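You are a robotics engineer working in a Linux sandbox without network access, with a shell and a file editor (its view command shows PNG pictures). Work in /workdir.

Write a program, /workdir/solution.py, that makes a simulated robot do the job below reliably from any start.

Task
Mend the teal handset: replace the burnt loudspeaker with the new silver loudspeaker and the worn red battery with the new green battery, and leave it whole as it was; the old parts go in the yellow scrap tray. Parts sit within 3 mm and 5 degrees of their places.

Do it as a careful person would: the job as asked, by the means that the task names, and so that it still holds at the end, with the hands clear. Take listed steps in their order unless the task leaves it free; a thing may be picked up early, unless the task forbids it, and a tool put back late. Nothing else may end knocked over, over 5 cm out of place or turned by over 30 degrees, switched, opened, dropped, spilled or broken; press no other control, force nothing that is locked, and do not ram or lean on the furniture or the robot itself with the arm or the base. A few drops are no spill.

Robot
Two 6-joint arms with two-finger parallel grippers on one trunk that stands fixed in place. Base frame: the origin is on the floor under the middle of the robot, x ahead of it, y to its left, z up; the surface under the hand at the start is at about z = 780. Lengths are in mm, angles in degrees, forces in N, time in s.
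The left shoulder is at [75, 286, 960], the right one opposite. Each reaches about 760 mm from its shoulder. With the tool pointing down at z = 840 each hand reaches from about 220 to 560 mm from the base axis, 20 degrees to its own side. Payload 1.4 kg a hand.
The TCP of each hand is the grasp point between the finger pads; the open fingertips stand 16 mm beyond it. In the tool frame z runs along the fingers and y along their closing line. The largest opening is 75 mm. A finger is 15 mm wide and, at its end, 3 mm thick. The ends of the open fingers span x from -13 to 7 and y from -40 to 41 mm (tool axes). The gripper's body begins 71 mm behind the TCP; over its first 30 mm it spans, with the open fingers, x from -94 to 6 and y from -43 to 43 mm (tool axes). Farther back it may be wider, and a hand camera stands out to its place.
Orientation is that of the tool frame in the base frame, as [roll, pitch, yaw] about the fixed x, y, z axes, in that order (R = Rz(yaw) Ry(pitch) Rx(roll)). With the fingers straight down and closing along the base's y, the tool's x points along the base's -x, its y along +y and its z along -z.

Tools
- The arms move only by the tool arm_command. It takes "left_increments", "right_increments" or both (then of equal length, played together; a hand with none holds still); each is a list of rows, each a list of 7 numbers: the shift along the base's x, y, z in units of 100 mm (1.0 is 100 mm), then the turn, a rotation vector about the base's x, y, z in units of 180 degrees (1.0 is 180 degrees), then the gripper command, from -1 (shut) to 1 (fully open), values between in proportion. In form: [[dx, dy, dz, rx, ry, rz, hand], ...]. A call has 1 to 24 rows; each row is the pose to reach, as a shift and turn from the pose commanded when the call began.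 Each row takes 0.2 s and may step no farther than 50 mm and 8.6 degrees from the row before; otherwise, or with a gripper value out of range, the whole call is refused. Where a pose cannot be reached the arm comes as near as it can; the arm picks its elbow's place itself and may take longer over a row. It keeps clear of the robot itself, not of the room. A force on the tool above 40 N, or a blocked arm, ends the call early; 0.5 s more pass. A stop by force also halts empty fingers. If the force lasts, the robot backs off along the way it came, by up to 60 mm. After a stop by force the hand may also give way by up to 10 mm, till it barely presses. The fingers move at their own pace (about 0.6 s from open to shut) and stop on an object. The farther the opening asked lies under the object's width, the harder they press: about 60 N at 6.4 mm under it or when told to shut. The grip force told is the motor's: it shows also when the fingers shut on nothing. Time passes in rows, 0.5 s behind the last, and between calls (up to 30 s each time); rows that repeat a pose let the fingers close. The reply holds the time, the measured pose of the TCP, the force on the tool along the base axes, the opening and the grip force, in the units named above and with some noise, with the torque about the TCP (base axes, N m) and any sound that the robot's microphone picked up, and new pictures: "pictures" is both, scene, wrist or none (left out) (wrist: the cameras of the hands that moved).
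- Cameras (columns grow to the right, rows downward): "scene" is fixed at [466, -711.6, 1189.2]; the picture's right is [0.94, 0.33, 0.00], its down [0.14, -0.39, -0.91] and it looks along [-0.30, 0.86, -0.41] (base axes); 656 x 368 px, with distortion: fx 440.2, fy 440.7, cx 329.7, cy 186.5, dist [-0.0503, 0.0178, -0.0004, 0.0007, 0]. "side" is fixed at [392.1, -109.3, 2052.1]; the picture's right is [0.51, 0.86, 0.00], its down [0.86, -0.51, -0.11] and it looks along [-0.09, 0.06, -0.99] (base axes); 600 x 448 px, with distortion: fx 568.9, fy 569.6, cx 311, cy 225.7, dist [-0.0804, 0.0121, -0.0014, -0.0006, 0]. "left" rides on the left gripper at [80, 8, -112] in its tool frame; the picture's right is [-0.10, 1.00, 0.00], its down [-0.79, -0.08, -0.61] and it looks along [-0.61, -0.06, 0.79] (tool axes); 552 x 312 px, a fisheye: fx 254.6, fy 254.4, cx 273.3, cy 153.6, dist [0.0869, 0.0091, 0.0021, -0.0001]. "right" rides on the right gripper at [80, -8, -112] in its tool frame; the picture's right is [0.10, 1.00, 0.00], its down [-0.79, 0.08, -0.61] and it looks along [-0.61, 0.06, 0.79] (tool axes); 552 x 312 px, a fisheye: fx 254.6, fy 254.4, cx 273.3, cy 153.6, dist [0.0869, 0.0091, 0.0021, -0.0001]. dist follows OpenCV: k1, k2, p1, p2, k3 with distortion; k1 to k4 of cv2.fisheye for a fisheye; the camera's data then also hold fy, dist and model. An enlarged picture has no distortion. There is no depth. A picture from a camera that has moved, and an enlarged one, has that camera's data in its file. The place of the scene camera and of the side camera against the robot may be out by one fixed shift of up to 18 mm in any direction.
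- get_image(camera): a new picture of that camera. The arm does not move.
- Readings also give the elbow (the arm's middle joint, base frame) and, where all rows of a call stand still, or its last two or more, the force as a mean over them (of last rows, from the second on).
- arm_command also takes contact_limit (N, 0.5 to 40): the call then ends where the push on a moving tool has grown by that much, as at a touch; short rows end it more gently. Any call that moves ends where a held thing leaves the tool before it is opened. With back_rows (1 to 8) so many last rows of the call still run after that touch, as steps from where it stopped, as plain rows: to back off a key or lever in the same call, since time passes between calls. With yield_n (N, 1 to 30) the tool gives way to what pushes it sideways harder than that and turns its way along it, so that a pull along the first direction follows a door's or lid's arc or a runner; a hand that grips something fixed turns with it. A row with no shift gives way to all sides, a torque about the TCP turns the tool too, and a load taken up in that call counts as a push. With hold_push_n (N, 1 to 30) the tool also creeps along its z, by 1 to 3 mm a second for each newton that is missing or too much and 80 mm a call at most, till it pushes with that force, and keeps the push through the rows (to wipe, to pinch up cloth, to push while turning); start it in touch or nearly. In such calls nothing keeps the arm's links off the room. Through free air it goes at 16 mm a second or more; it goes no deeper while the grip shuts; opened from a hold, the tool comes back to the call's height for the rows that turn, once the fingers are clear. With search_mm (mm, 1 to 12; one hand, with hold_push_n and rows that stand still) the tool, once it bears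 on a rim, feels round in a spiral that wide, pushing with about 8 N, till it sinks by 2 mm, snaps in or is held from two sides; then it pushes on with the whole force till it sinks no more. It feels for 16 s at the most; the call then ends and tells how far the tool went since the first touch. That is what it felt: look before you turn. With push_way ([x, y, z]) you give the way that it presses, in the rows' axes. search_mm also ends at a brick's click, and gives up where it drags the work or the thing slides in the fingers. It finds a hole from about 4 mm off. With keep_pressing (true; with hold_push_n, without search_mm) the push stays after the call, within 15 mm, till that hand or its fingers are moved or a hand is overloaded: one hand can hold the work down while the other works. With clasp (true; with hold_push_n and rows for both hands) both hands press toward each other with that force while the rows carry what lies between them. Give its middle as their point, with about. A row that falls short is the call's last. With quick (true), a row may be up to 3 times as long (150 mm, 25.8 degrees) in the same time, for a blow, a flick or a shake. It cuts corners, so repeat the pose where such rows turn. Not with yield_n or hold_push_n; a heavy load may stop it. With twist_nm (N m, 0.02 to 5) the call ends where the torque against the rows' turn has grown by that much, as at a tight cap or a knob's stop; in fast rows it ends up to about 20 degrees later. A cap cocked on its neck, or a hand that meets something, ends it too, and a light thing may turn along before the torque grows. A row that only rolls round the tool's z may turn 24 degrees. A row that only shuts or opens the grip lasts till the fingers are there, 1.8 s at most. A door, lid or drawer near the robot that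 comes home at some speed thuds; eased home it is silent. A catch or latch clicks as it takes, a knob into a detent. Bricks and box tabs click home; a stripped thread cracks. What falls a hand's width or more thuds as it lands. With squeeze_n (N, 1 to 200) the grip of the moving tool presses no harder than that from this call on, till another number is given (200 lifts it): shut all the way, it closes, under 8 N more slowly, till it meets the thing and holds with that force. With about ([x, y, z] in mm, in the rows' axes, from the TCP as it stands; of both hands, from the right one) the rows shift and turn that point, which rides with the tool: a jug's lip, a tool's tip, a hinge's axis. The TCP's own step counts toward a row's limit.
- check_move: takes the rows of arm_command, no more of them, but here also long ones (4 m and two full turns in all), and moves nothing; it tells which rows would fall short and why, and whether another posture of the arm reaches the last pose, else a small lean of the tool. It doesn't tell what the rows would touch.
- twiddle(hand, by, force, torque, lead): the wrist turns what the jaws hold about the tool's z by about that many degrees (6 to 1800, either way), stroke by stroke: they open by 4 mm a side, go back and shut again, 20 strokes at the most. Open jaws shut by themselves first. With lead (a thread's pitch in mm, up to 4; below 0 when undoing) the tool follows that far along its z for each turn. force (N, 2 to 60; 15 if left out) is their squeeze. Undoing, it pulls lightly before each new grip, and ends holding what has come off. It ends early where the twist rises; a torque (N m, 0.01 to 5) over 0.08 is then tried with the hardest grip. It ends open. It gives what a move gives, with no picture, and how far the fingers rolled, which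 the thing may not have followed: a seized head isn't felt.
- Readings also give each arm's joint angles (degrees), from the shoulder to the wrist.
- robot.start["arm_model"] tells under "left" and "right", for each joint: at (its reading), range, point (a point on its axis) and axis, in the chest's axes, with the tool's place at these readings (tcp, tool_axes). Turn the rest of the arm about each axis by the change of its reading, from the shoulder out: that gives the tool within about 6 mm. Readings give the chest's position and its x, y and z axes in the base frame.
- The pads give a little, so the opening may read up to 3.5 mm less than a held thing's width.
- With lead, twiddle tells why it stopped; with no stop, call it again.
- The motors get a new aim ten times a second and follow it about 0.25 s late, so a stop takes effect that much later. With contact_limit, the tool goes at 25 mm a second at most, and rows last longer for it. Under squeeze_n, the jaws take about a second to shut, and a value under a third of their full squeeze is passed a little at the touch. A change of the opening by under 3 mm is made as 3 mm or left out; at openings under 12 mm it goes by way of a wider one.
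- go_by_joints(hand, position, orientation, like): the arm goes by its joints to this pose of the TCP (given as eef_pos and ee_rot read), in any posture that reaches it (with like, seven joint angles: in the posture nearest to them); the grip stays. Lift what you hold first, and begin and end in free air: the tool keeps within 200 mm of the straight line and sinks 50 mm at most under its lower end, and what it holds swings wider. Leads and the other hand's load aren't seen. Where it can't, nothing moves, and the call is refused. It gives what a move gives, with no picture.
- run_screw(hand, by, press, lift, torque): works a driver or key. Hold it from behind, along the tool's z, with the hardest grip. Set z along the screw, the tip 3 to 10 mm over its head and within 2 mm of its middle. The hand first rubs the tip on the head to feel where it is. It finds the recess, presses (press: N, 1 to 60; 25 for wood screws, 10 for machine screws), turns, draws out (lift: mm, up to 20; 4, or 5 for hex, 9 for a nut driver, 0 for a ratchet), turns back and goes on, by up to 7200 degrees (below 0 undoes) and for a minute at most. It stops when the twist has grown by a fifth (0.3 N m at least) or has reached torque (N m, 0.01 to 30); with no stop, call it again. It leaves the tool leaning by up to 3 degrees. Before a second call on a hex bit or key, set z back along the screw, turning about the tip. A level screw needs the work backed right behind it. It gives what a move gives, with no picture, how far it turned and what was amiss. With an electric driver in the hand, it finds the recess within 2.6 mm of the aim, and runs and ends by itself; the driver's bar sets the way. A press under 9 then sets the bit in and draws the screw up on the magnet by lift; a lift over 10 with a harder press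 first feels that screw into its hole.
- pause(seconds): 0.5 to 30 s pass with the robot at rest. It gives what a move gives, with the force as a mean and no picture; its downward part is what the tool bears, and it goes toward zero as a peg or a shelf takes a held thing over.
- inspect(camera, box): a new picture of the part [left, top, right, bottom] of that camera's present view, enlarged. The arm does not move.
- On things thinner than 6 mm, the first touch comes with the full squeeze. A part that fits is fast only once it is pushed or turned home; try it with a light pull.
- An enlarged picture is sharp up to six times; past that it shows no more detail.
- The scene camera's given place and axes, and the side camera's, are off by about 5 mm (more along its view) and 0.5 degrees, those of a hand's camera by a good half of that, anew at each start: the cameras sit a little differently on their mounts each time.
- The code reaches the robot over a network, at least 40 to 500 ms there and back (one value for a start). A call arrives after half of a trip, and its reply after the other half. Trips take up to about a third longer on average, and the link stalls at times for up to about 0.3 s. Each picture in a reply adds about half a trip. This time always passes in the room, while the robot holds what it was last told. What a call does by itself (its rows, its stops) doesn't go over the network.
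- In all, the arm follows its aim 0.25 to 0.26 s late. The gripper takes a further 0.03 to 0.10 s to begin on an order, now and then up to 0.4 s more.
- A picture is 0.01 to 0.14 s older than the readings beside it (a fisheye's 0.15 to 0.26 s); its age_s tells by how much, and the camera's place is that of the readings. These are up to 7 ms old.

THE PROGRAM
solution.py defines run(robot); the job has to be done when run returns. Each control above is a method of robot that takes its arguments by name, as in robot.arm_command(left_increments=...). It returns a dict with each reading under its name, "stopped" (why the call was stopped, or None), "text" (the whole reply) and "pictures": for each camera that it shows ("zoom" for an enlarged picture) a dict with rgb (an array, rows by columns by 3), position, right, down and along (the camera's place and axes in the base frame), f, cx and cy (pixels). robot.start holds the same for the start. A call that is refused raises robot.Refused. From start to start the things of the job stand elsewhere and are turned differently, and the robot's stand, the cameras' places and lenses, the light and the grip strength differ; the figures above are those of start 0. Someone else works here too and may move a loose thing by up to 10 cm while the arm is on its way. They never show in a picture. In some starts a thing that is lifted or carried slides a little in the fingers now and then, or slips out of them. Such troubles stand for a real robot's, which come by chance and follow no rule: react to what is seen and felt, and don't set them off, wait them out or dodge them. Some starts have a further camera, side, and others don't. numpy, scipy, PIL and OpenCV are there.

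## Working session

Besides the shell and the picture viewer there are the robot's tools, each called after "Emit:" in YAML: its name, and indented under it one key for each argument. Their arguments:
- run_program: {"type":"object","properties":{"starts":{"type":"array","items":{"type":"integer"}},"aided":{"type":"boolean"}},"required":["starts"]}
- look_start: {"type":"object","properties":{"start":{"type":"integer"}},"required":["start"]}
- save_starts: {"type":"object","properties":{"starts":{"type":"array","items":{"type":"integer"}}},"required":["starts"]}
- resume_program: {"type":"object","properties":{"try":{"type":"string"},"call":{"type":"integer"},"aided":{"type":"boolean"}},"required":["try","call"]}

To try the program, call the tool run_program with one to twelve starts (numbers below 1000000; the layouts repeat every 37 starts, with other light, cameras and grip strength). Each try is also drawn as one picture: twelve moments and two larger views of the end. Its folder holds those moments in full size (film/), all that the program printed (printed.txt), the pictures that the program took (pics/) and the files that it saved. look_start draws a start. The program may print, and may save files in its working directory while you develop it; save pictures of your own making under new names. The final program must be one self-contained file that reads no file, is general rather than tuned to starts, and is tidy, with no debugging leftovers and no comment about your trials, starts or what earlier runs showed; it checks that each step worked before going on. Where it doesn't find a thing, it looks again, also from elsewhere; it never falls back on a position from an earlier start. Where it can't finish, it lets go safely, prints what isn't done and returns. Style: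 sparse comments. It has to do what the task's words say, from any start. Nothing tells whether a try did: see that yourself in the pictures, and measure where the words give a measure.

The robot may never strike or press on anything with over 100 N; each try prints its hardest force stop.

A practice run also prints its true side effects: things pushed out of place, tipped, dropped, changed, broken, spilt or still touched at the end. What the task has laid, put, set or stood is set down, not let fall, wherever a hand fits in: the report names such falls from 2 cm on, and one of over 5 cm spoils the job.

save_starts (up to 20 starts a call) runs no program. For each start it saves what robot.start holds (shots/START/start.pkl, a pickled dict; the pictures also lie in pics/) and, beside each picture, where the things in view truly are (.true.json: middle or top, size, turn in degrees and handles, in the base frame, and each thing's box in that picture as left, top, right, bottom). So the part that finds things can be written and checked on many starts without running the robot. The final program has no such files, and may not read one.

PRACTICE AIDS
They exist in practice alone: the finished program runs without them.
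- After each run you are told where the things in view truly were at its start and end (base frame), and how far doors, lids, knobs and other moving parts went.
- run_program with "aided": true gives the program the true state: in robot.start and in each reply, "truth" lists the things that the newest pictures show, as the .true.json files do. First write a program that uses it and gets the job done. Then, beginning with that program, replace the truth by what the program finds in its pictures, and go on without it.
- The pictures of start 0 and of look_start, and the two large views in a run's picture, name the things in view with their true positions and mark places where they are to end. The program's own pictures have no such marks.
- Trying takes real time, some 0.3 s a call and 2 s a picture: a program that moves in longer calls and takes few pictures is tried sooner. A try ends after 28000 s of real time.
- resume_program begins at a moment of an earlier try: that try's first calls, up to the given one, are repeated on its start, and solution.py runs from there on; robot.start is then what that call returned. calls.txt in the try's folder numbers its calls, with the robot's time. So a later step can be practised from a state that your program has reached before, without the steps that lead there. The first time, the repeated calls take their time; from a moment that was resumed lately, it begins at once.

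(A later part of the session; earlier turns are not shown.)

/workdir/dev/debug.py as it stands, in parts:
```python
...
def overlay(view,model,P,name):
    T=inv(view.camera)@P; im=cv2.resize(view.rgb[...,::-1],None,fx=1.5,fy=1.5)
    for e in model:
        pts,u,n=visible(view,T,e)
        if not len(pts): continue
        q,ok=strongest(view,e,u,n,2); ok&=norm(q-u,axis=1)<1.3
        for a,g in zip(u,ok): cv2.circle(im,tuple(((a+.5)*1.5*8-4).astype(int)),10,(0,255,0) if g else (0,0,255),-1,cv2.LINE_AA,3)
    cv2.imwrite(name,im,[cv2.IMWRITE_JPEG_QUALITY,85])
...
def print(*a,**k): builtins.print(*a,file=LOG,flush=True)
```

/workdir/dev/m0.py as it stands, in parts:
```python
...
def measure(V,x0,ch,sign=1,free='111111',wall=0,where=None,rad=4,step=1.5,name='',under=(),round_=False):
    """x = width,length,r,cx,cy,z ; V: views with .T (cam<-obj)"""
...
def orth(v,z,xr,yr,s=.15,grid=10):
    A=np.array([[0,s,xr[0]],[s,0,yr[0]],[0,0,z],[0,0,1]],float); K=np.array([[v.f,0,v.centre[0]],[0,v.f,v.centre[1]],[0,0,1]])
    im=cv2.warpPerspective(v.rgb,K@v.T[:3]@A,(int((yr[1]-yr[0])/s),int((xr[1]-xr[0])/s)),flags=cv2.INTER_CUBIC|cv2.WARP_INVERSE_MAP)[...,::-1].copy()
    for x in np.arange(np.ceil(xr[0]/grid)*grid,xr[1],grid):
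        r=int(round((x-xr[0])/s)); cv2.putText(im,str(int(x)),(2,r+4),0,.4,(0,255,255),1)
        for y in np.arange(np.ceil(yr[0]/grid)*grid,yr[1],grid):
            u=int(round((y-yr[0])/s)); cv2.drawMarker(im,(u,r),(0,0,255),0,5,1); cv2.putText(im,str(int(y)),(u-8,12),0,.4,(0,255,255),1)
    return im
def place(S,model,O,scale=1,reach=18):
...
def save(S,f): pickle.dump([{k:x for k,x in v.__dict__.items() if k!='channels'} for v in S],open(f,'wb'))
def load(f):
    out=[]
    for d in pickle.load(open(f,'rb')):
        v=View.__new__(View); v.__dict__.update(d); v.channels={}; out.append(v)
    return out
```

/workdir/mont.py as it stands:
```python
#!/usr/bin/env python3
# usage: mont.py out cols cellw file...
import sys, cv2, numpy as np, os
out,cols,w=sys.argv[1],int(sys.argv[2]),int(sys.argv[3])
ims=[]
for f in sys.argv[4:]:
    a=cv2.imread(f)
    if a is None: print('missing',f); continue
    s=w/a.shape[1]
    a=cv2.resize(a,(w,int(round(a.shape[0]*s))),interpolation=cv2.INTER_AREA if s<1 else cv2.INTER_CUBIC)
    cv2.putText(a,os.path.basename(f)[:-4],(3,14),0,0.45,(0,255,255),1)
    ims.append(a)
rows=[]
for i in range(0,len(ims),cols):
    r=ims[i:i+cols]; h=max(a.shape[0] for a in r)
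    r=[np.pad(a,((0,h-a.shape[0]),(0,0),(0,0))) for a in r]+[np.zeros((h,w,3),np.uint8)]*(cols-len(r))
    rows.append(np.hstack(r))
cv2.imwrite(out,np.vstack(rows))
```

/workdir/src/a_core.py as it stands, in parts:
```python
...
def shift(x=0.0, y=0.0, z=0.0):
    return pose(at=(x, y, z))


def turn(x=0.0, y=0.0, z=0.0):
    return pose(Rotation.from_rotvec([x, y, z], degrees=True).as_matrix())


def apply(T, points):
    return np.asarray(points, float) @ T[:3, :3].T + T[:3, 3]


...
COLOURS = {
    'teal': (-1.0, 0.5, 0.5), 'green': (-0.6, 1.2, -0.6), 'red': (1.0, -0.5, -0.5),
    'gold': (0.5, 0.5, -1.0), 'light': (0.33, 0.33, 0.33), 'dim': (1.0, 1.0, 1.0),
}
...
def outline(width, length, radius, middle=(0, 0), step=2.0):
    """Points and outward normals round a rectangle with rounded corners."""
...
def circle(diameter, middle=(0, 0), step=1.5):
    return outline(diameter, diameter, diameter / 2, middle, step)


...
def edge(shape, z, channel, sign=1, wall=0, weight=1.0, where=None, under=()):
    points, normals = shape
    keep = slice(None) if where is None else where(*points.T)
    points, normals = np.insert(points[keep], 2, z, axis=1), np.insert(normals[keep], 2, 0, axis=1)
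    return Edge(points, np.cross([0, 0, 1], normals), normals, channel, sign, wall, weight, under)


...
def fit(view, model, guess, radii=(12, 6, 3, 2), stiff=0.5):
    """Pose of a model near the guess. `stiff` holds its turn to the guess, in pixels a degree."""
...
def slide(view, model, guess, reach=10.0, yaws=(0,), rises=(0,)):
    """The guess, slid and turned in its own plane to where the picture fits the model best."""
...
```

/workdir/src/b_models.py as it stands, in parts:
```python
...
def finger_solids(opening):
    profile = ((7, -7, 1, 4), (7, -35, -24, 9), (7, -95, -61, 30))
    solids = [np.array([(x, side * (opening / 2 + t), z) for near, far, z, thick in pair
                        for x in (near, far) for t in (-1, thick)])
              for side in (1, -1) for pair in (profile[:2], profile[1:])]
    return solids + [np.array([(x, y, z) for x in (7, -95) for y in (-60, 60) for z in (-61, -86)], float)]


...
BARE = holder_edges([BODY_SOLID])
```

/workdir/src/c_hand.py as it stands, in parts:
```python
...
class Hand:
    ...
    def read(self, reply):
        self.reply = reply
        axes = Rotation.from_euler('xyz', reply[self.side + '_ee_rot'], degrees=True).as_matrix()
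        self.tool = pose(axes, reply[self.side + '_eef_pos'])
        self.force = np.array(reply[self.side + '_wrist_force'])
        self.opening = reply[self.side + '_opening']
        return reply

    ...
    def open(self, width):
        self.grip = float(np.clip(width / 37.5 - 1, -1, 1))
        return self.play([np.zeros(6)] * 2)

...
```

```bash
cd /workdir && cat b.sh x.sh dev/debug.py dev/e9.py dev/e10.py dev/m0.py
```

```text
#!/bin/bash
cd /workdir; cat src/*.py dev/debug.py "$@" > solution.py; python3 -m py_compile solution.py
#!/bin/bash
cd /workdir; cat src/*.py dev/debug.py $1 > /tmp/x_$$.py; shift; python3 /tmp/x_$$.py "$@"

# ======== development only
import pickle, sys, time
np.set_printoptions(precision=2, suppress=True, linewidth=190)
SHOTS=[]; _fit=fit; COUNT=[0]; VERB=[1]
def overlay(view,model,P,name):
    T=inv(view.camera)@P; im=cv2.resize(view.rgb[...,::-1],None,fx=1.5,fy=1.5)
    for e in model:
        pts,u,n=visible(view,T,e)
        if not len(pts): continue
        q,ok=strongest(view,e,u,n,2); ok&=norm(q-u,axis=1)<1.3
        for a,g in zip(u,ok): cv2.circle(im,tuple(((a+.5)*1.5*8-4).astype(int)),10,(0,255,0) if g else (0,0,255),-1,cv2.LINE_AA,3)
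    cv2.imwrite(name,im,[cv2.IMWRITE_JPEG_QUALITY,85])
def fit(view,model,guess,*a,**k):
    r=_fit(view,model,guess,*a,**k); COUNT[0]+=1
    name=[n for n,v in globals().items() if v is model]
    view.fits=getattr(view,'fits',[])+[(name,guess,r.pose)]
    if VERB[0]:
        d=inv(guess)@r.pose
        print('   fit %03d v%s %s %.2f %d'%(COUNT[0],getattr(view,'n','?'),name[:1],r.share,r.count),'moved',apply(d,[0,0,28])-[0,0,28],rotvec(d)); overlay(view,model,r.pose,'f%03d.jpg'%COUNT[0])
    return r
_look=Hand.look
def look(self,*a,**k):
    v=_look(self,*a,**k); v.n=len(SHOTS); v.side=self.side; v.pose=self.pose; v.opening=self.opening; SHOTS.append(v); return v
Hand.look=look
def dump():
    pickle.dump([{k:x for k,x in v.__dict__.items() if k!='channels'} for v in SHOTS],open('shots.pkl','wb'))
def say(h,tag='',O=None):
    r=h.reply; T=h.pose if O is None else inv(O)@h.pose
    print(tag,h.side[0],'t',r['t'],T[:3,3],rotvec(T@inv(turn(z=h.yaw)@DOWN)),'F',h.force,'op',h.opening,r[h.side+'_finger_force'],'lag',difference(h.aim,h.tool)[:3])
    for l in r['text'].split('\n'):
        if not l.startswith(('left_','right_','chest','t:')) and 'joints allow' not in l: print('   >',l.replace('the force on the tool changed by as much as was asked; the commanded pose now lies on the row\'s line, as far along as the tool got','touch')[:330])
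def truth(robot,name):
    return [t for t in robot.start['truth'] if t['name']==name and 'centre' in t][0]
def szoom(robot,P,w=55,cam='scene'):
    v=View(robot.start['pictures'][cam]); u=v.pixels(apply(inv(v.camera),[P]))[0]
    robot.inspect(camera=cam,box=[float(x) for x in (u[0]-w,u[1]-w*.56,u[0]+w,u[1]+w*.56)])
def loadshots(run):
    out=[]
    for d in pickle.load(open(run+'/shots.pkl','rb')):
        v=View.__new__(View); v.__dict__.update(d); v.channels={}; out.append(v)
    return out

import builtins
LOG=open('log.txt','w') if __name__!='__main__' else sys.stdout
def print(*a,**k): builtins.print(*a,file=LOG,flush=True)
EXT=prism(80,180,1,12,30)
def see(h,model,guess,ext=EXT):
    v=h.look(apply(guess,ext)); r=fit(v,model,guess,(10,6,3,2))
    if r.share<.93:
        r2=fit(v,model,slide(v,model,guess,16,(-5,0,5),(-10,0,10)),(10,6,3,2))
        if r2.share>r.share: r=r2
    return r.pose
def calib(h,O,lean,yaw=0):
    G=h.grasp(0,0,lean,yaw); ray=G[:3,:3]@np.array([-.55,0,.83]); at=np.array([0,-33,33])-ray*24/-ray[2]
    h.grip=24/37.5-1; h.move(O@pose(G[:3,:3],at)); h.open(24)
    v=h.look(apply(h.pose,[(x,y,0) for x in (-22,18) for y in (-25,25)]),0); v.hidden=[]
    r=fit(v,pad_edges(h.opening),h.pose,(60,60,60,50,20,6,3),stiff=100); h.tip=inv(h.tool)@r.pose; print('tip',h.tip[:3,3])
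def take(h,O,model,y,z,width,lean,force=60,ext=EXT):
    h.grip=width/37.5-1
    h.move(O@h.grasp(y,z+30,lean)); O=see(h,model,O,ext)
    h.move(O@h.grasp(y,z+11,lean),step=12); O=see(h,model,O,ext); say(h,'over',O)
    for i in range(3):
        h.move(O@h.grasp(y,z,lean),step=4,rest=2); O=see(h,model,O,ext); say(h,'down',O)
        if abs((inv(O@h.grasp(y,z,lean))@h.pose)[2,3])<.8: break
    h.shut(force); say(h,'shut',O)
    return O
HOLD=shift(-35,10,12)@turn(z=15)@turn(y=-42)@turn(z=90)@DOWN
def standby(R,O,model):
    R.grip=-1; R.move(O@HOLD@shift(z=-60)); return see(R,model,O)
def hold(R,O):
    R.move(O@shift(z=14)@HOLD@shift(z=-10)); R.move(O@shift(1,0,4)@HOLD,step=6); say(R,'hold0',O)
    back=O[:3,:3]@[-.966,-.259,0]; up=O[:3,2]
    R.play([np.r_[-up*k*2.,0,0,0] for k in range(1,5)]); say(R,'hold1',O)
    for i in range(9):
        R.play([np.r_[(back*.6-up*.8)*k*2,0,0,0] for k in range(1,4)]); say(R,'hold',O)
        if R.force[2]>24: break
def unhold(R,O):
    R.move(O@shift(-3,0,8)@HOLD,step=5); R.move(O@HOLD@shift(z=-70)); say(R,'unheld',O)
def pull(h,O,n=9):
    z0=h.pose[2,3]
    for i in range(n):
        r=h.play([np.r_[O[:3,2]*k,0,0,0] for k in (1.25,2.5,2.5,2.5)]); say(h,'pull',O)
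        if 'pop' in r['text'] or (h.pose[2,3]-z0>4 and abs(h.force[2])<4): return True
        if h.pose[2,3]-z0>7: break
    h.play([np.r_[-O[:3,2]*2.5*k,0,0,0] for k in range(1,i+2)]); return False
def lay(h,P,lean,G,gap=0):
    h.move(shift(z=60)@h.pose); h.move(shift(z=60)@P@G); h.move(shift(z=12)@P@G,step=15)
    h.play([[0,0,-2*k,0,0,0] for k in range(1,15)],contact_limit=10); say(h,'laid',P)
    h.open(h.opening+10); h.move(shift(z=70)@h.pose)
def run(robot):
    try: go(robot)
    finally: dump()
def go(robot):
    H=truth(robot,'teal handset')['centre']; O=shift(H[0],H[1],780)
    L,R=Hand(robot,'left'),Hand(robot,'right')
    L.move(shift(260,300,980)@DOWN)
    R.move(O@R.grasp(-20,110,0,-45)); Q=see(R,CLOSED,O); calib(R,Q,0,-45)
    R.move(shift(-40,-40,50)@R.pose); Q=standby(R,Q,CLOSED)
    lean=L.lean_for(O@shift(0,-9,23))
    L.move(O@L.grasp(20,110,lean)); O=see(L,CLOSED,O); calib(L,O,lean)
    O=take(L,O,CLOSED,0,26,66,lean); hold(R,Q); szoom(robot,[H[0],H[1],830],90)
    ok=pull(L,O,14); say(R,'after',Q); unhold(R,Q)
    if not ok: return
    lay(L,O@shift(-5,335,-24),lean,L.grasp(0,25,lean))
    M=FRAMED+battery_edges('red')
    O=take(L,O,M,-9,24.5,52,lean)
    lay(L,O@shift(-5,180,-19),lean,L.grasp(-9,24,lean))
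    Q=standby(R,Q,FRAMED)
    O=take(L,O,FRAMED,12,24.5,64,lean); hold(R,Q)
    ok=pull(L,O,14); say(R,'after',Q); unhold(R,Q)
    if not ok: return
    lay(L,O@shift(-105,200,-19),lean,L.grasp(12,24,lean))
    L.move(O@L.grasp(0,70,lean)); O=see(L,BARE,O)
def run(robot):
    d=pickle.load(open('/workdir/shots/0/start.pkl','rb')); st=robot.start
    class Rb:
        start=d; arm_command=robot.arm_command; inspect=robot.inspect
    L,R=Hand(Rb,'left'),Hand(Rb,'right')
    for h in (L,R): h.read(st); h.aim=h.tool; h.grip=1
    R.move(shift(260,-300,930)@DOWN)
    def tour(h,tag,P,subs,views,half=110):
        for yaw,lean,dist in views:
            G=h.grasp(0,0,lean,yaw); ray=G[:3,:3]@np.array([-.42,0,.907]); cam=np.array(P)-ray*dist
            h.move(pose(G[:3,:3],cam-G[:3,:3]@[80,0,-128])); say(h,tag)
            def shot(q,half,kind):
                u=h.eye.pixels(apply(inv(h.tool@h.mount),[q]))[0]
                v=View(robot.inspect(camera=h.side,box=[float(x) for x in (max(0,u[0]-half),max(0,u[1]-half),min(552,u[0]+half),min(312,u[1]+half))])['pictures']['zoom'])
                v.tag,v.kind,v.pose,v.opening=tag,kind,h.pose,h.opening; SHOTS.append(v)
            shot(P,half,'w')
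            for q in subs: shot(q,36,'n')
    VL=[(0,-12,185),(0,25,200),(45,0,190),(90,-10,190),(90,25,200),(135,10,200)]
    o=np.array([4,13,4.])
    tour(L,'body',o+[360,0,800],[o+[360,42,800]],VL)
    tour(L,'frame',o+[254,200,790],[o+[254,240,790],o+[254,170,790]],[(0,-12,185),(0,25,200),(45,0,190),(90,-15,190),(135,0,200),(175,0,190)])
    tour(L,'cover',o+[353,340,790],[],[(0,-12,185),(0,25,200),(90,0,190),(170,0,200)])
    tour(L,'tray',o+[355,190,790],[],[(0,-12,230),(0,25,230),(90,0,230),(150,0,230)])
    L.move(shift(260,300,980)@DOWN)
    tour(R,'spares',[373,-225,797],[[360,-191,799],[389,-241,799]],[(30,-12,185),(30,30,200),(-30,0,190),(-60,-12,190),(-60,30,200),(-120,10,200)])
    dump()
sys.path.insert(0,'/workdir/dev'); import ba
from scipy.optimize import least_squares
def bundle(S,centre,z=795,half=140):
    W=[v for v in S if v.kind=='w']
    D=[dict(rgb=v.rgb,f=v.f,cx=v.centre[0],cy=v.centre[1]) for v in W]
    poses=[(v.camera[:3,:3].T,v.camera[:3,3]) for v in W]
    for gate in (40,25):
        poses,P=ba.solve(D,poses,centre,z=z,half=half,gate=gate); poses,P=ba.level(poses,P)
    h,b=np.histogram(P[:,2],np.arange(775,820,.5)); print([(float(x),int(y)) for x,y in zip(b,h) if y>2])
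    k=-1
    for v in S:
        if v.kind=='w': k+=1; C,pos=poses[k]; E=pose(C.T,pos)@inv(v.camera)
        v.W=E@v.camera
def measure(V,x0,ch,sign=1,free='111111',wall=0,where=None,rad=4,step=1.5,name='',under=(),round_=False):
    """x = width,length,r,cx,cy,z ; V: views with .T (cam<-obj)"""
    x=np.array(x0,float); free=np.array([c=='1' for c in free]); P0,N=outline(*x[:3],(0,0),step); a,b,r=x[:3]
    core=P0-N*r; core/=np.maximum([a/2-r,b/2-r],1e-9)
    def pts(x):
        if round_: return np.insert(N*x[0]/2+x[3:5],2,x[5],axis=1)
        return np.insert(core*[x[0]/2-x[2],x[1]/2-x[2]]+N*x[2]+x[3:5],2,x[5],axis=1)
    N3=np.insert(N,2,0,axis=1)
    for rr in (rad,rad/2+1,2):
        obs=[]
        for v in V:
            P=pts(x); keep=wall*((inv(v.T)[:3,3]-P)*N3).sum(1)>=0; keep&=v.shows(apply(v.T,P),[apply(v.T,s) for s in under])
            if where: keep&=where(P[:,0],P[:,1])
            if not keep.any(): continue
            e=Edge(P[keep],np.cross([0,0,1],N3[keep]),N3[keep],ch,sign,0,1,()); _,u,n=visible(v,v.T,e)
            q,ok=strongest(v,e,u,n,rr*max(1,v.f/500)); obs.append((v,keep,q,n,ok))
        def res(y):
            z=x.copy(); z[free]=y; P=pts(z)
            return np.concatenate([((v.pixels(apply(v.T,P[k]))-q)*n).sum(1)[ok]/max(1,v.f/700) for v,k,q,n,ok in obs])
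        s=least_squares(res,x[free],loss='cauchy',f_scale=.3); x[free]=s.x
    print(name,ch,wall,x,'n',len(s.fun),'med',round(np.median(abs(s.fun)),2)); return x
def orth(v,z,xr,yr,s=.15,grid=10):
    A=np.array([[0,s,xr[0]],[s,0,yr[0]],[0,0,z],[0,0,1]],float); K=np.array([[v.f,0,v.centre[0]],[0,v.f,v.centre[1]],[0,0,1]])
    im=cv2.warpPerspective(v.rgb,K@v.T[:3]@A,(int((yr[1]-yr[0])/s),int((xr[1]-xr[0])/s)),flags=cv2.INTER_CUBIC|cv2.WARP_INVERSE_MAP)[...,::-1].copy()
    for x in np.arange(np.ceil(xr[0]/grid)*grid,xr[1],grid):
        r=int(round((x-xr[0])/s)); cv2.putText(im,str(int(x)),(2,r+4),0,.4,(0,255,255),1)
        for y in np.arange(np.ceil(yr[0]/grid)*grid,yr[1],grid):
            u=int(round((y-yr[0])/s)); cv2.drawMarker(im,(u,r),(0,0,255),0,5,1); cv2.putText(im,str(int(y)),(u-8,12),0,.4,(0,255,255),1)
    return im
def place(S,model,O,scale=1,reach=18):
    VERB[0]=0; out=[]
    for v in S:
        v.hidden=[apply(inv(v.camera)@v.pose,s) for s in finger_solids(v.opening+4)]
        v.W=v.W.copy(); v.W[:3,3]=(v.W[:3,3]-[O[0,3],O[1,3],780])*scale+[O[0,3],O[1,3],780]
        if v.kind!='w': continue
        g=v.camera@inv(v.W)@O; r=fit(v,model,slide(v,model,g,reach,(-3,0,3)),(8,5,3,2),stiff=5); Q=v.W@inv(v.camera)@r.pose
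        a=np.r_[apply(Q,[0,0,25]),rotvec(Q)]; print(a,round(r.share,2),r.count); out.append(a)
    a=np.median(out,0); O=shift(a[0],a[1],O[2,3])@turn(z=a[5])
    for v in S: v.T=inv(v.W)@O
    return O
def save(S,f): pickle.dump([{k:x for k,x in v.__dict__.items() if k!='channels'} for v in S],open(f,'wb'))
def load(f):
    out=[]
    for d in pickle.load(open(f,'rb')):
        v=View.__new__(View); v.__dict__.update(d); v.channels={}; out.append(v)
    return out
```

View /workdir/start0/pics/000_scene.png

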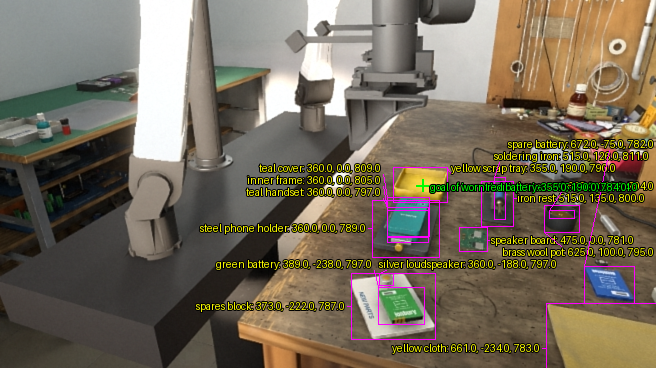

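```bash
cd /workdir && cat > /tmp/q1.py <<'E'
exec(open('/workdir/dev/m0.py').read())
for n in ('body','frame','spares','tray'):
    S=load('/workdir/pics/%s.pkl'%n); print(n,[(v.kind,int(v.f)) for v in S])
S=load('/workdir/pics/body.pkl')
ims=[cv2.resize(v.rgb[...,::-1],(400,400)) for v in S]
while len(ims)%4: ims.append(ims[0]*0)
cv2.imwrite('/workdir/pics/m1.png',np.vstack([np.hstack(ims[i:i+4]) for i in range(0,len(ims),4)]))
E
./x.sh /tmp/q1.py; cat shots/0/pics/000_scene.true.json | python3 -c "
import json,sys
d=json.load(sys.stdin)
for t in (d if isinstance(d,list) else d.get('things',d)): print(t)"
```

```text
body [('w', 552), ('n', 1665), ('w', 552), ('n', 1701), ('w', 552), ('n', 1644), ('w', 552), ('n', 1769), ('w', 552), ('n', 1772), ('w', 552), ('n', 1870)]
frame [('w', 552), ('n', 1640), ('n', 1915), ('w', 552), ('n', 1718), ('n', 1903), ('w', 552), ('n', 1663), ('n', 1891), ('w', 552), ('n', 1772), ('n', 1821), ('w', 552), ('n', 1876), ('n', 1754), ('w', 552), ('n', 1922), ('n', 1716)]
spares [('w', 552), ('n', 1922), ('n', 1754), ('w', 552), ('n', 1912), ('n', 1813), ('w', 552), ('n', 1891), ('n', 1799), ('w', 552), ('n', 1844), ('n', 1850), ('w', 552), ('n', 1847), ('n', 1850), ('w', 552), ('n', 1733), ('n', 1900)]
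tray [('w', 552), ('w', 552), ('w', 552), ('w', 552)]
{'name': 'silver loudspeaker', 'centre': [360.0, -188.0, 797.0], 'size': [20.0, 20.0, 6.0], 'yaw': -60.0, 'tilt': 0, 'foot_top_z': [794.0, 800.0], 'box': [379, 273, 393, 285]}
{'name': 'green battery', 'centre': [389.0, -238.0, 797.0], 'size': [61.0, 42.0, 6.0], 'yaw': -60.0, 'tilt': 0, 'foot_top_z': [794.0, 800.0], 'box': [378, 287, 424, 324]}
{'name': 'teal handset', 'centre': [360.0, 0.0, 797.0], 'size': [126.0, 54.0, 9.0], 'yaw': -90.0, 'tilt': 0, 'foot_top_z': [792.0, 801.0], 'box': [387, 207, 428, 242]}
{'name': 'inner frame', 'centre': [360.0, 0.0, 805.0], 'size': [126.0, 54.0, 12.0], 'yaw': -90.0, 'tilt': 0, 'foot_top_z': [799.0, 811.0], 'box': [387, 210, 428, 237]}
{'name': 'teal cover', 'centre': [360.0, 0.0, 809.0], 'size': [127.0, 55.0, 9.0], 'yaw': -90.0, 'tilt': 0, 'foot_top_z': [804.0, 813.0], 'box': [387, 197, 429, 236]}
{'name': 'yellow scrap tray', 'top': [355.0, 190.0, 784.0], 'size': [124.0, 94.0], 'yaw': -90.0}
{'name': 'steel phone holder', 'centre': [360.0, 0.0, 789.0], 'size': [175.0, 90.0, 19.0], 'yaw': -90.0, 'tilt': 0, 'foot_top_z': [780.0, 799.0], 'box': [372, 200, 439, 257]}
{'name': 'spares block', 'centre': [373.0, -222.0, 787.0], 'size': [119.0, 83.0, 14.0], 'yaw': -60.0, 'tilt': 0, 'foot_top_z': [780.0, 794.0], 'box': [351, 273, 435, 339]}
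{'name': 'yellow scrap tray', 'centre': [355.0, 190.0, 790.0], 'size': [130.0, 100.0, 20.0], 'yaw': -90.0, 'tilt': 0, 'foot_top_z': [780.0, 800.0], 'box': [393, 167, 447, 202]}
{'name': 'speaker board', 'centre': [475.0, 0.0, 781.0], 'size': [70.0, 44.0, 2.0], 'yaw': -90.0, 'tilt': 0, 'foot_top_z': [780.0, 782.0], 'box': [459, 227, 487, 251]}
{'name': 'soldering iron', 'centre': [515.0, 126.0, 811.0], 'size': [18.0, 18.0, 190.0], 'yaw': 0.0, 'tilt': 90, 'foot_top_z': [799.0, 823.0], 'box': [494, 177, 505, 219]}
{'name': 'iron rest', 'centre': [515.0, 135.0, 800.0], 'size': [128.0, 54.0, 40.0], 'yaw': -90.0, 'tilt': 0, 'foot_top_z': [780.0, 820.0], 'box': [481, 181, 513, 226]}
{'name': 'brass wool', 'centre': [625.0, 100.0, 794.0], 'corners': [[646.0, 92.0, 796.0], [628.0, 122.0, 797.0], [604.0, 108.0, 796.0], [622.0, 78.0, 797.0]], 'top_z': 804.0, 'box': [549, 210, 574, 218]}
{'name': 'brass wool pot', 'centre': [625.0, 100.0, 795.0], 'size': [56.0, 53.0, 30.0], 'yaw': -90.0, 'tilt': 0, 'foot_top_z': [780.0, 810.0], 'box': [544, 205, 579, 232]}
{'name': 'yellow cloth', 'centre': [661.0, -234.0, 783.0], 'corners': [[737.0, -304.0, 784.0], [724.0, -161.0, 783.0], [580.0, -162.0, 787.0], [590.0, -309.0, 783.0]], 'top_z': 787.0, 'own_corners': [[580.0, -162.0, 787.0], [590.0, -309.0, 783.0], [737.0, -304.0, 784.0], [724.0, -161.0, 783.0]], 'lies_open': 1.0, 'box': [546, 303, 663, 377]}
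{'name': 'spare battery', 'centre': [672.0, -75.0, 782.0], 'size': [71.0, 48.0, 5.0], 'yaw': 94.0, 'tilt': 0, 'foot_top_z': [780.0, 785.0], 'box': [584, 266, 634, 303]}
```

View /workdir/pics/m1.png

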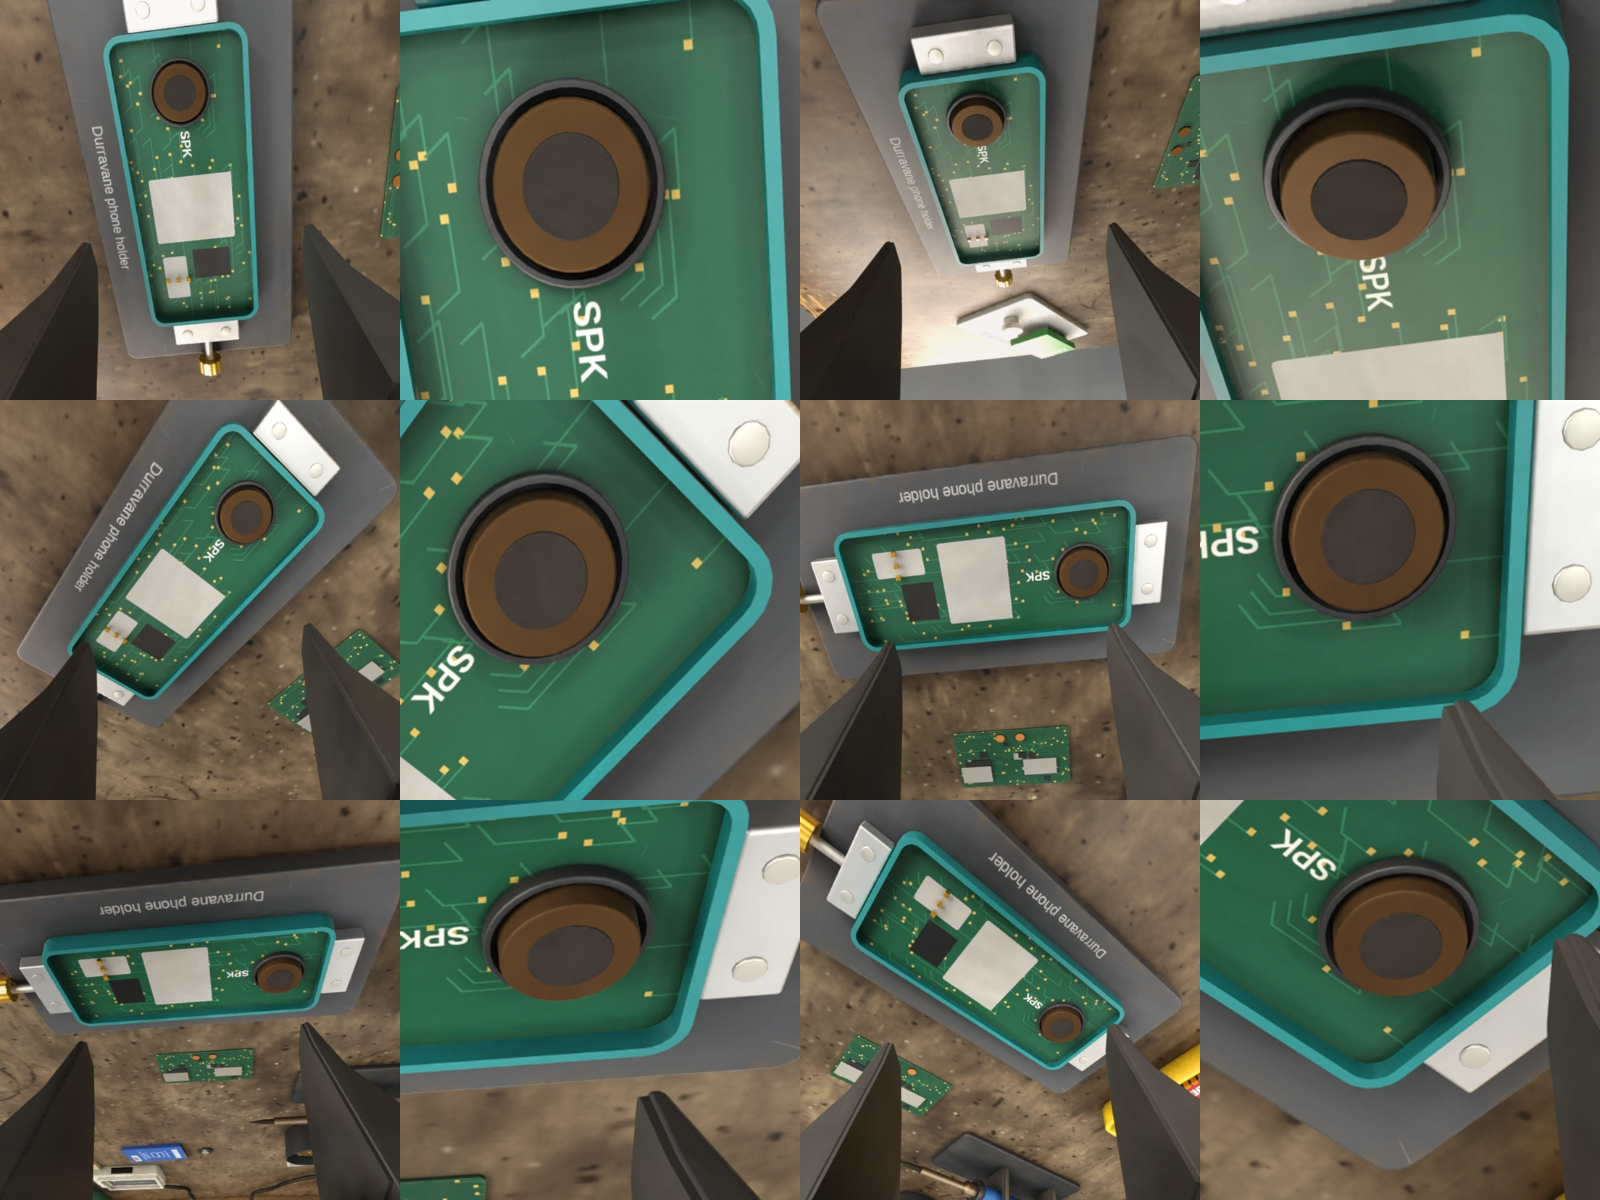

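```bash
cd /workdir && cat > /tmp/q2.py <<'E'
exec(open('/workdir/dev/m0.py').read())
import os; os.chdir('/tmp')
S=load('/workdir/pics/body.pkl')
O=place(S,BARE,shift(360,0,780))
W=[v for v in S if v.kind=='w']; N=[v for v in S if v.kind=='n']
COLOURS['blue']=(-.5,-.5,1); COLOURS['aqua']=(-1,0,1)
x=measure(W,(54,126,7,0,0,20),'aqua',wall=-1,name='rim outer')
x=measure(W,(50,122,5,0,0,20),'blue',sign=-1,wall=1,name='rim inner')
x=measure(W,(32,26,.1,0,-10,17),'light',free='110111',name='shield')
x=measure(N,(20,20,10,0,42,22),'red',free='100111',wall=-1,round_=True,name='spk top')
x=measure(N,(12,12,6,0,42,22),'red',sign=-1,free='100111',round_=True,name='spk dark')
x=measure(N,(24,24,12,0,42,18),'green',sign=-1,free='100111',wall=-1,round_=True,name='sock outer top')
x=measure(N,(24,24,12,0,42,16),'green',sign=-1,free='100111',wall=1,round_=True,name='sock outer foot')
x=measure(N,(22,22,11,0,42,18),'dim',sign=-1,free='100111',round_=True,name='sock inner',rad=2)
x=measure(W,(33.4,152.6,.3,0,0,18.7),'light',free='110111',wall=-1,where=lambda x,y:abs(y)>65,name='jaws')
ims=[orth(v,16,(-35,35),(-85,85),.15) for v in W[:4]]
cv2.imwrite('/workdir/pics/m1.png',np.vstack(ims[:3]))
E
./x.sh /tmp/q2.py
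```

```text
[350.36   2.16 813.84  -0.     0.01   2.91] 0.29 41
[366.87  -2.99 807.85   0.    -0.     2.99] 0.14 32
[358.93  16.42 794.87   0.04   0.1    2.09] 0.92 208
[358.16  16.26 802.85   0.01   0.04   2.61] 0.38 107
[360.47  17.53 800.47   0.16   0.19   2.64] 0.49 129
[357.1   14.44 805.65   0.02   0.03   2.89] 0.31 65
rim outer aqua -1 [ 57.18 128.94   7.71   0.5    0.15  19.44] n 339 med 0.72
rim inner blue 1 [   42.78  4536.12     4.16    -3.5  -2205.62    19.92] n 71 med 0.58
shield light 0 [33.   26.65  0.1   1.58 -9.3  16.42] n 116 med 0.15
spk top red -1 [20.89 20.   10.   -0.99 43.82 19.72] n 94 med 0.86
spk dark red 0 [11.66 12.    6.   -1.64 44.66 21.93] n 109 med 0.6
sock outer top green -1 [24.38 24.   12.   -0.94 44.25 17.94] n 102 med 0.74
sock outer foot green 1 [26.38 24.   12.    1.5  43.96 15.65] n 43 med 0.69
sock inner dim 0 [21.67 22.   11.   -0.01 41.93 18.25] n 140 med 1.13
jaws light -1 [ 34.71 153.98   0.3    0.24  -0.03  17.53] n 104 med 0.37
```

```bash
cd /workdir && cat >> dev/m0.py <<'E'
COLOURS['blue']=(-.5,-.5,1); COLOURS['aqua']=(-1,0,1)
def refit(S,model,O=None,reach=18,show=True):
    VERB[0]=0
    for v in S:
        v.hidden=[apply(inv(v.camera)@v.pose,s) for s in finger_solids(v.opening+4)]
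        if v.kind=='w':
            if O is not None: g=slide(v,model,v.camera@inv(v.W)@O,reach,(-3,0,3),(-6,0,6))
            else: g=v.camera@v.T
            r=fit(v,model,g,(8,5,3,2),stiff=0.05); Q=r.pose
            if show: print(round(r.share,2),r.count,end=' | ')
        v.T=inv(v.camera)@Q
    print()
E
cat > /tmp/q2.py <<'E'
exec(open('/workdir/dev/m0.py').read())
import os; os.chdir('/tmp')
S=load('/workdir/pics/body.pkl')
RIM=[edge(outline(54,126,7),20.7,'aqua',wall=-1)]
M=BARE+RIM
refit(S,M,shift(358.9,16.4,778)@turn(z=2.3))
W=[v for v in S if v.kind=='w']; N=[v for v in S if v.kind=='n']
for it in range(3):
    x=measure(W,(54,126,7,0,0,20.7),'aqua',wall=-1,name='rim outer')
    ri=measure(W,(50,122,5,0,0,20.7),'aqua',sign=-1,name='rim inner',rad=2)
    sh=measure(W,(32,26,.1,0,-10,17),'light',free='110111',name='shield')
    x=measure(N,(20,20,10,0,42,23),'red',free='100111',wall=-1,round_=True,name='spk top')
    dk=measure(N,(12,12,6,0,42,23),'red',sign=-1,free='100111',round_=True,name='spk dark')
    x=measure(N,(24,24,12,0,42,19),'green',sign=-1,free='100111',wall=-1,round_=True,name='sock outer top')
    x=measure(N,(24,24,12,0,42,17),'green',sign=-1,free='100111',wall=1,round_=True,name='sock outer foot')
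    x=measure(N,(22,22,11,0,42,19),'dim',sign=-1,free='100111',round_=True,name='sock inner',rad=2)
    x=measure(W,(33.4,152.6,.3,0,0,18.7),'light',free='110111',wall=-1,where=lambda x,y:abs(y)>65,name='jaws')
    M=BARE+RIM+[edge(outline(*ri[:3],ri[3:5]),ri[5],'aqua',sign=-1),edge(outline(*sh[:3],sh[3:5]),sh[5],'light'),edge(circle(dk[0],dk[3:5]),dk[5],'red',sign=-1)]
    refit(S,M)
for i,v in enumerate(W): overlay(v,M,v.camera@v.T,'/tmp/o%d.jpg'%i)
save(S,'/workdir/pics/body2.pkl')
E
./x.sh /tmp/q2.py && python3 mont.py pics/m1.png 3 600 /tmp/o[0-5].jpg
```

```text
1.0 364
0.98 359
1.0 307
1.0 399
0.99 368
0.99 327

rim outer aqua -1 [ 54.05 126.06   7.13   0.01   0.01  20.78] n 956 med 0.07
rim inner aqua 0 [ 49.35 121.87   5.04  -0.09   0.03  20.69] n 1036 med 0.38
shield light 0 [-566.28 8070.92    0.1   300.24 4011.07   16.78] n 107 med 0.08
spk top red -1 [19.72 20.   10.    0.05 41.96 23.4 ] n 112 med 0.44
spk dark red 0 [12.35 12.    6.    0.02 41.96 22.25] n 100 med 0.47
sock outer top green -1 [24.26 24.   12.    0.05 41.95 19.32] n 146 med 0.38
sock outer foot green 1 [24.31 24.   12.   -0.4  42.14 16.79] n 67 med 0.54
sock inner dim 0 [22.26 22.   11.    0.05 41.97 19.23] n 221 med 0.84
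jaws light -1 [ 33.36 152.59   0.3   -0.07  -0.01  18.58] n 297 med 0.09
0.89 537
0.78 478
0.8 476
0.81 522
0.86 537
0.89 517

rim outer aqua -1 [ 54.09 126.07   7.2    0.02   0.02  20.76] n 957 med 0.1
rim inner aqua 0 [ 49.39 121.88   5.13  -0.09   0.03  20.68] n 1040 med 0.17
shield light 0 [   77.45 -2728.38     0.1    -20.68 -1388.61    16.74] n 39 med 0.1
spk top red -1 [19.86 20.   10.    0.01 41.97 22.2 ] n 116 med 0.36
spk dark red 0 [12.32 12.    6.    0.03 42.   22.54] n 110 med 0.64
sock outer top green -1 [24.25 24.   12.    0.06 41.99 19.41] n 149 med 0.41
sock outer foot green 1 [23.14 24.   12.   -0.02 41.88 15.97] n 65 med 0.45
sock inner dim 0 [22.22 22.   11.    0.05 42.   19.48] n 215 med 0.76
jaws light -1 [ 33.37 152.55   0.3   -0.08  -0.02  18.58] n 296 med 0.1
0.92 541
0.8 477
0.83 478
0.84 524
0.9 544
0.93 519

rim outer aqua -1 [ 54.1  126.08   7.19   0.02   0.03  20.78] n 957 med 0.1
rim inner aqua 0 [ 49.4  121.85   5.11  -0.09   0.03  20.7 ] n 1038 med 0.16
shield light 0 [    54.07 -14066.27      0.1      -8.96  -7057.51     16.72] n 46 med 0.06
spk top red -1 [19.86 20.   10.    0.02 41.99 22.27] n 118 med 0.35
spk dark red 0 [12.32 12.    6.    0.03 42.02 22.62] n 109 med 0.62
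sock outer top green -1 [24.25 24.   12.    0.06 42.   19.46] n 149 med 0.43
sock outer foot green 1 [23.18 24.   12.   -0.03 41.9  16.07] n 65 med 0.46
sock inner dim 0 [22.22 22.   11.    0.05 42.01 19.53] n 216 med 0.74
jaws light -1 [ 33.39 152.56   0.3   -0.08  -0.01  18.59] n 296 med 0.09
0.93 543
0.81 475
0.85 478
0.85 522
0.92 544
0.95 519
```

```bash
cd /workdir && cat > /tmp/q2.py <<'E'
exec(open('/workdir/dev/m0.py').read())
import os; os.chdir('/tmp')
S=load('/workdir/pics/body2.pkl')
M=BARE+[edge(outline(54,126,7),20.7,'aqua',wall=-1)]
refit(S,M)
W=[v for v in S if v.kind=='w']; N=[v for v in S if v.kind=='n']
a=orth(W[0],16.7,(-32,32),(-70,70),.12)
sh=measure(W,(32,24,.1,2,-11,16.7),'light',free='110111',name='shield',rad=3)
b=np.hstack([orth(v,19.4,(-14,14),(28,56),.072) for v in (N[0],N[1],N[4])])
b=cv2.resize(b,(a.shape[1],int(b.shape[0]*a.shape[1]/b.shape[1])))
cv2.imwrite('/workdir/pics/m1.png',np.vstack([a,b]))
E
./x.sh /tmp/q2.py
```

```text
1.0 364
0.97 358
1.0 307
1.0 399
0.99 368
0.99 327

shield light 0 [ -21742.45 -325171.07       0.1    10887.88  -91418.62      18.52] n 0 med nan
numpy/_core/fromnumeric.py:3860: RuntimeWarning: Mean of empty slice.
  return _methods._mean(a, axis=axis, dtype=dtype,
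numpy/_core/_methods.py:144: RuntimeWarning: invalid value encountered in scalar divide
  ret = ret.dtype.type(ret / rcount)
```

View /workdir/pics/m1.png

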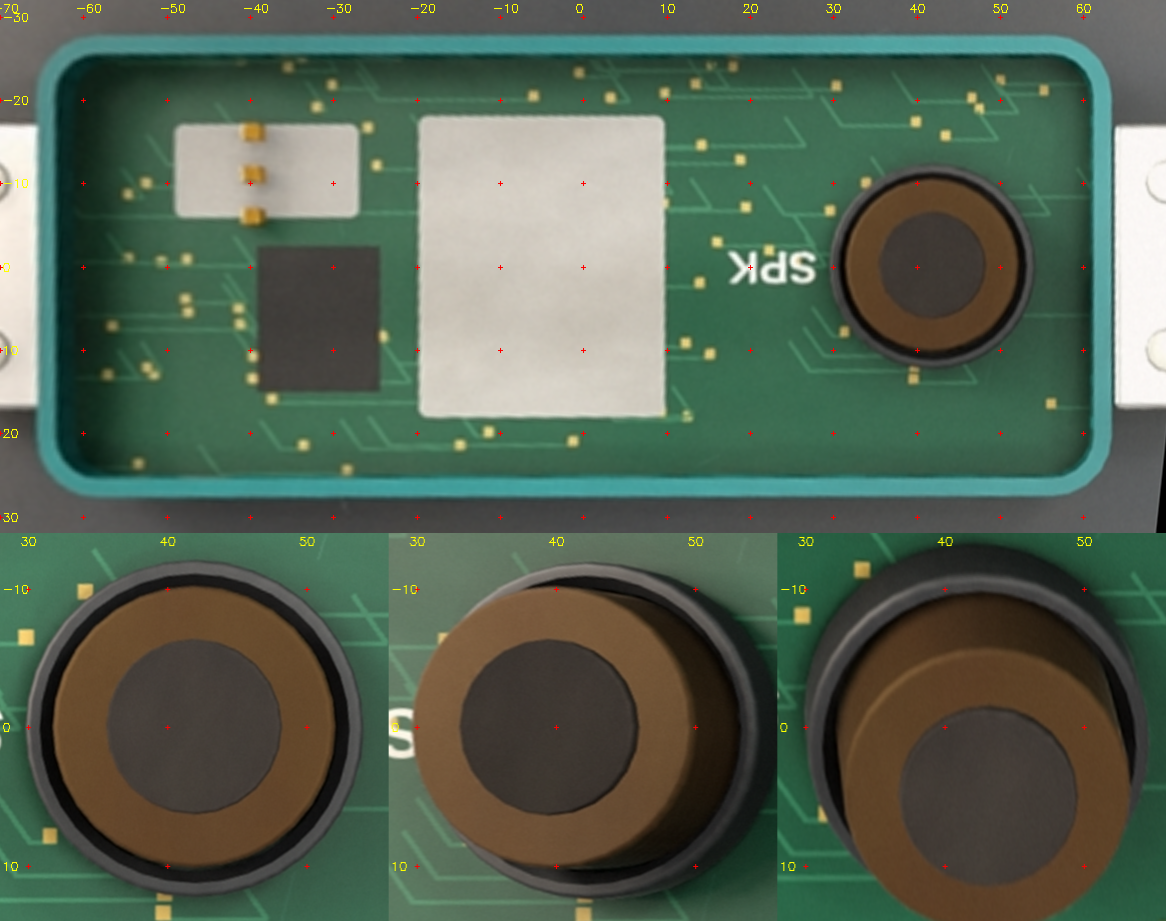

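```bash
cd /workdir && cat > /tmp/q3.py <<'E'
exec(open('/workdir/dev/m0.py').read())
import os; os.chdir('/tmp')
S=load('/workdir/pics/frame.pkl')
W=[v for v in S if v.kind=='w']
ims=[cv2.resize(v.rgb[...,::-1],(400,400)) for v in S[:12]]
cv2.imwrite('/workdir/pics/m1.png',np.vstack([np.hstack(ims[i:i+3]) for i in range(0,len(ims),3)]))
for v in W: v.T=inv(v.W)
cv2.imwrite('/workdir/pics/m2.png',orth(W[0],791,(215,295),(140,290),.15))
E
./x.sh /tmp/q3.py
```

```text
(no output)
```

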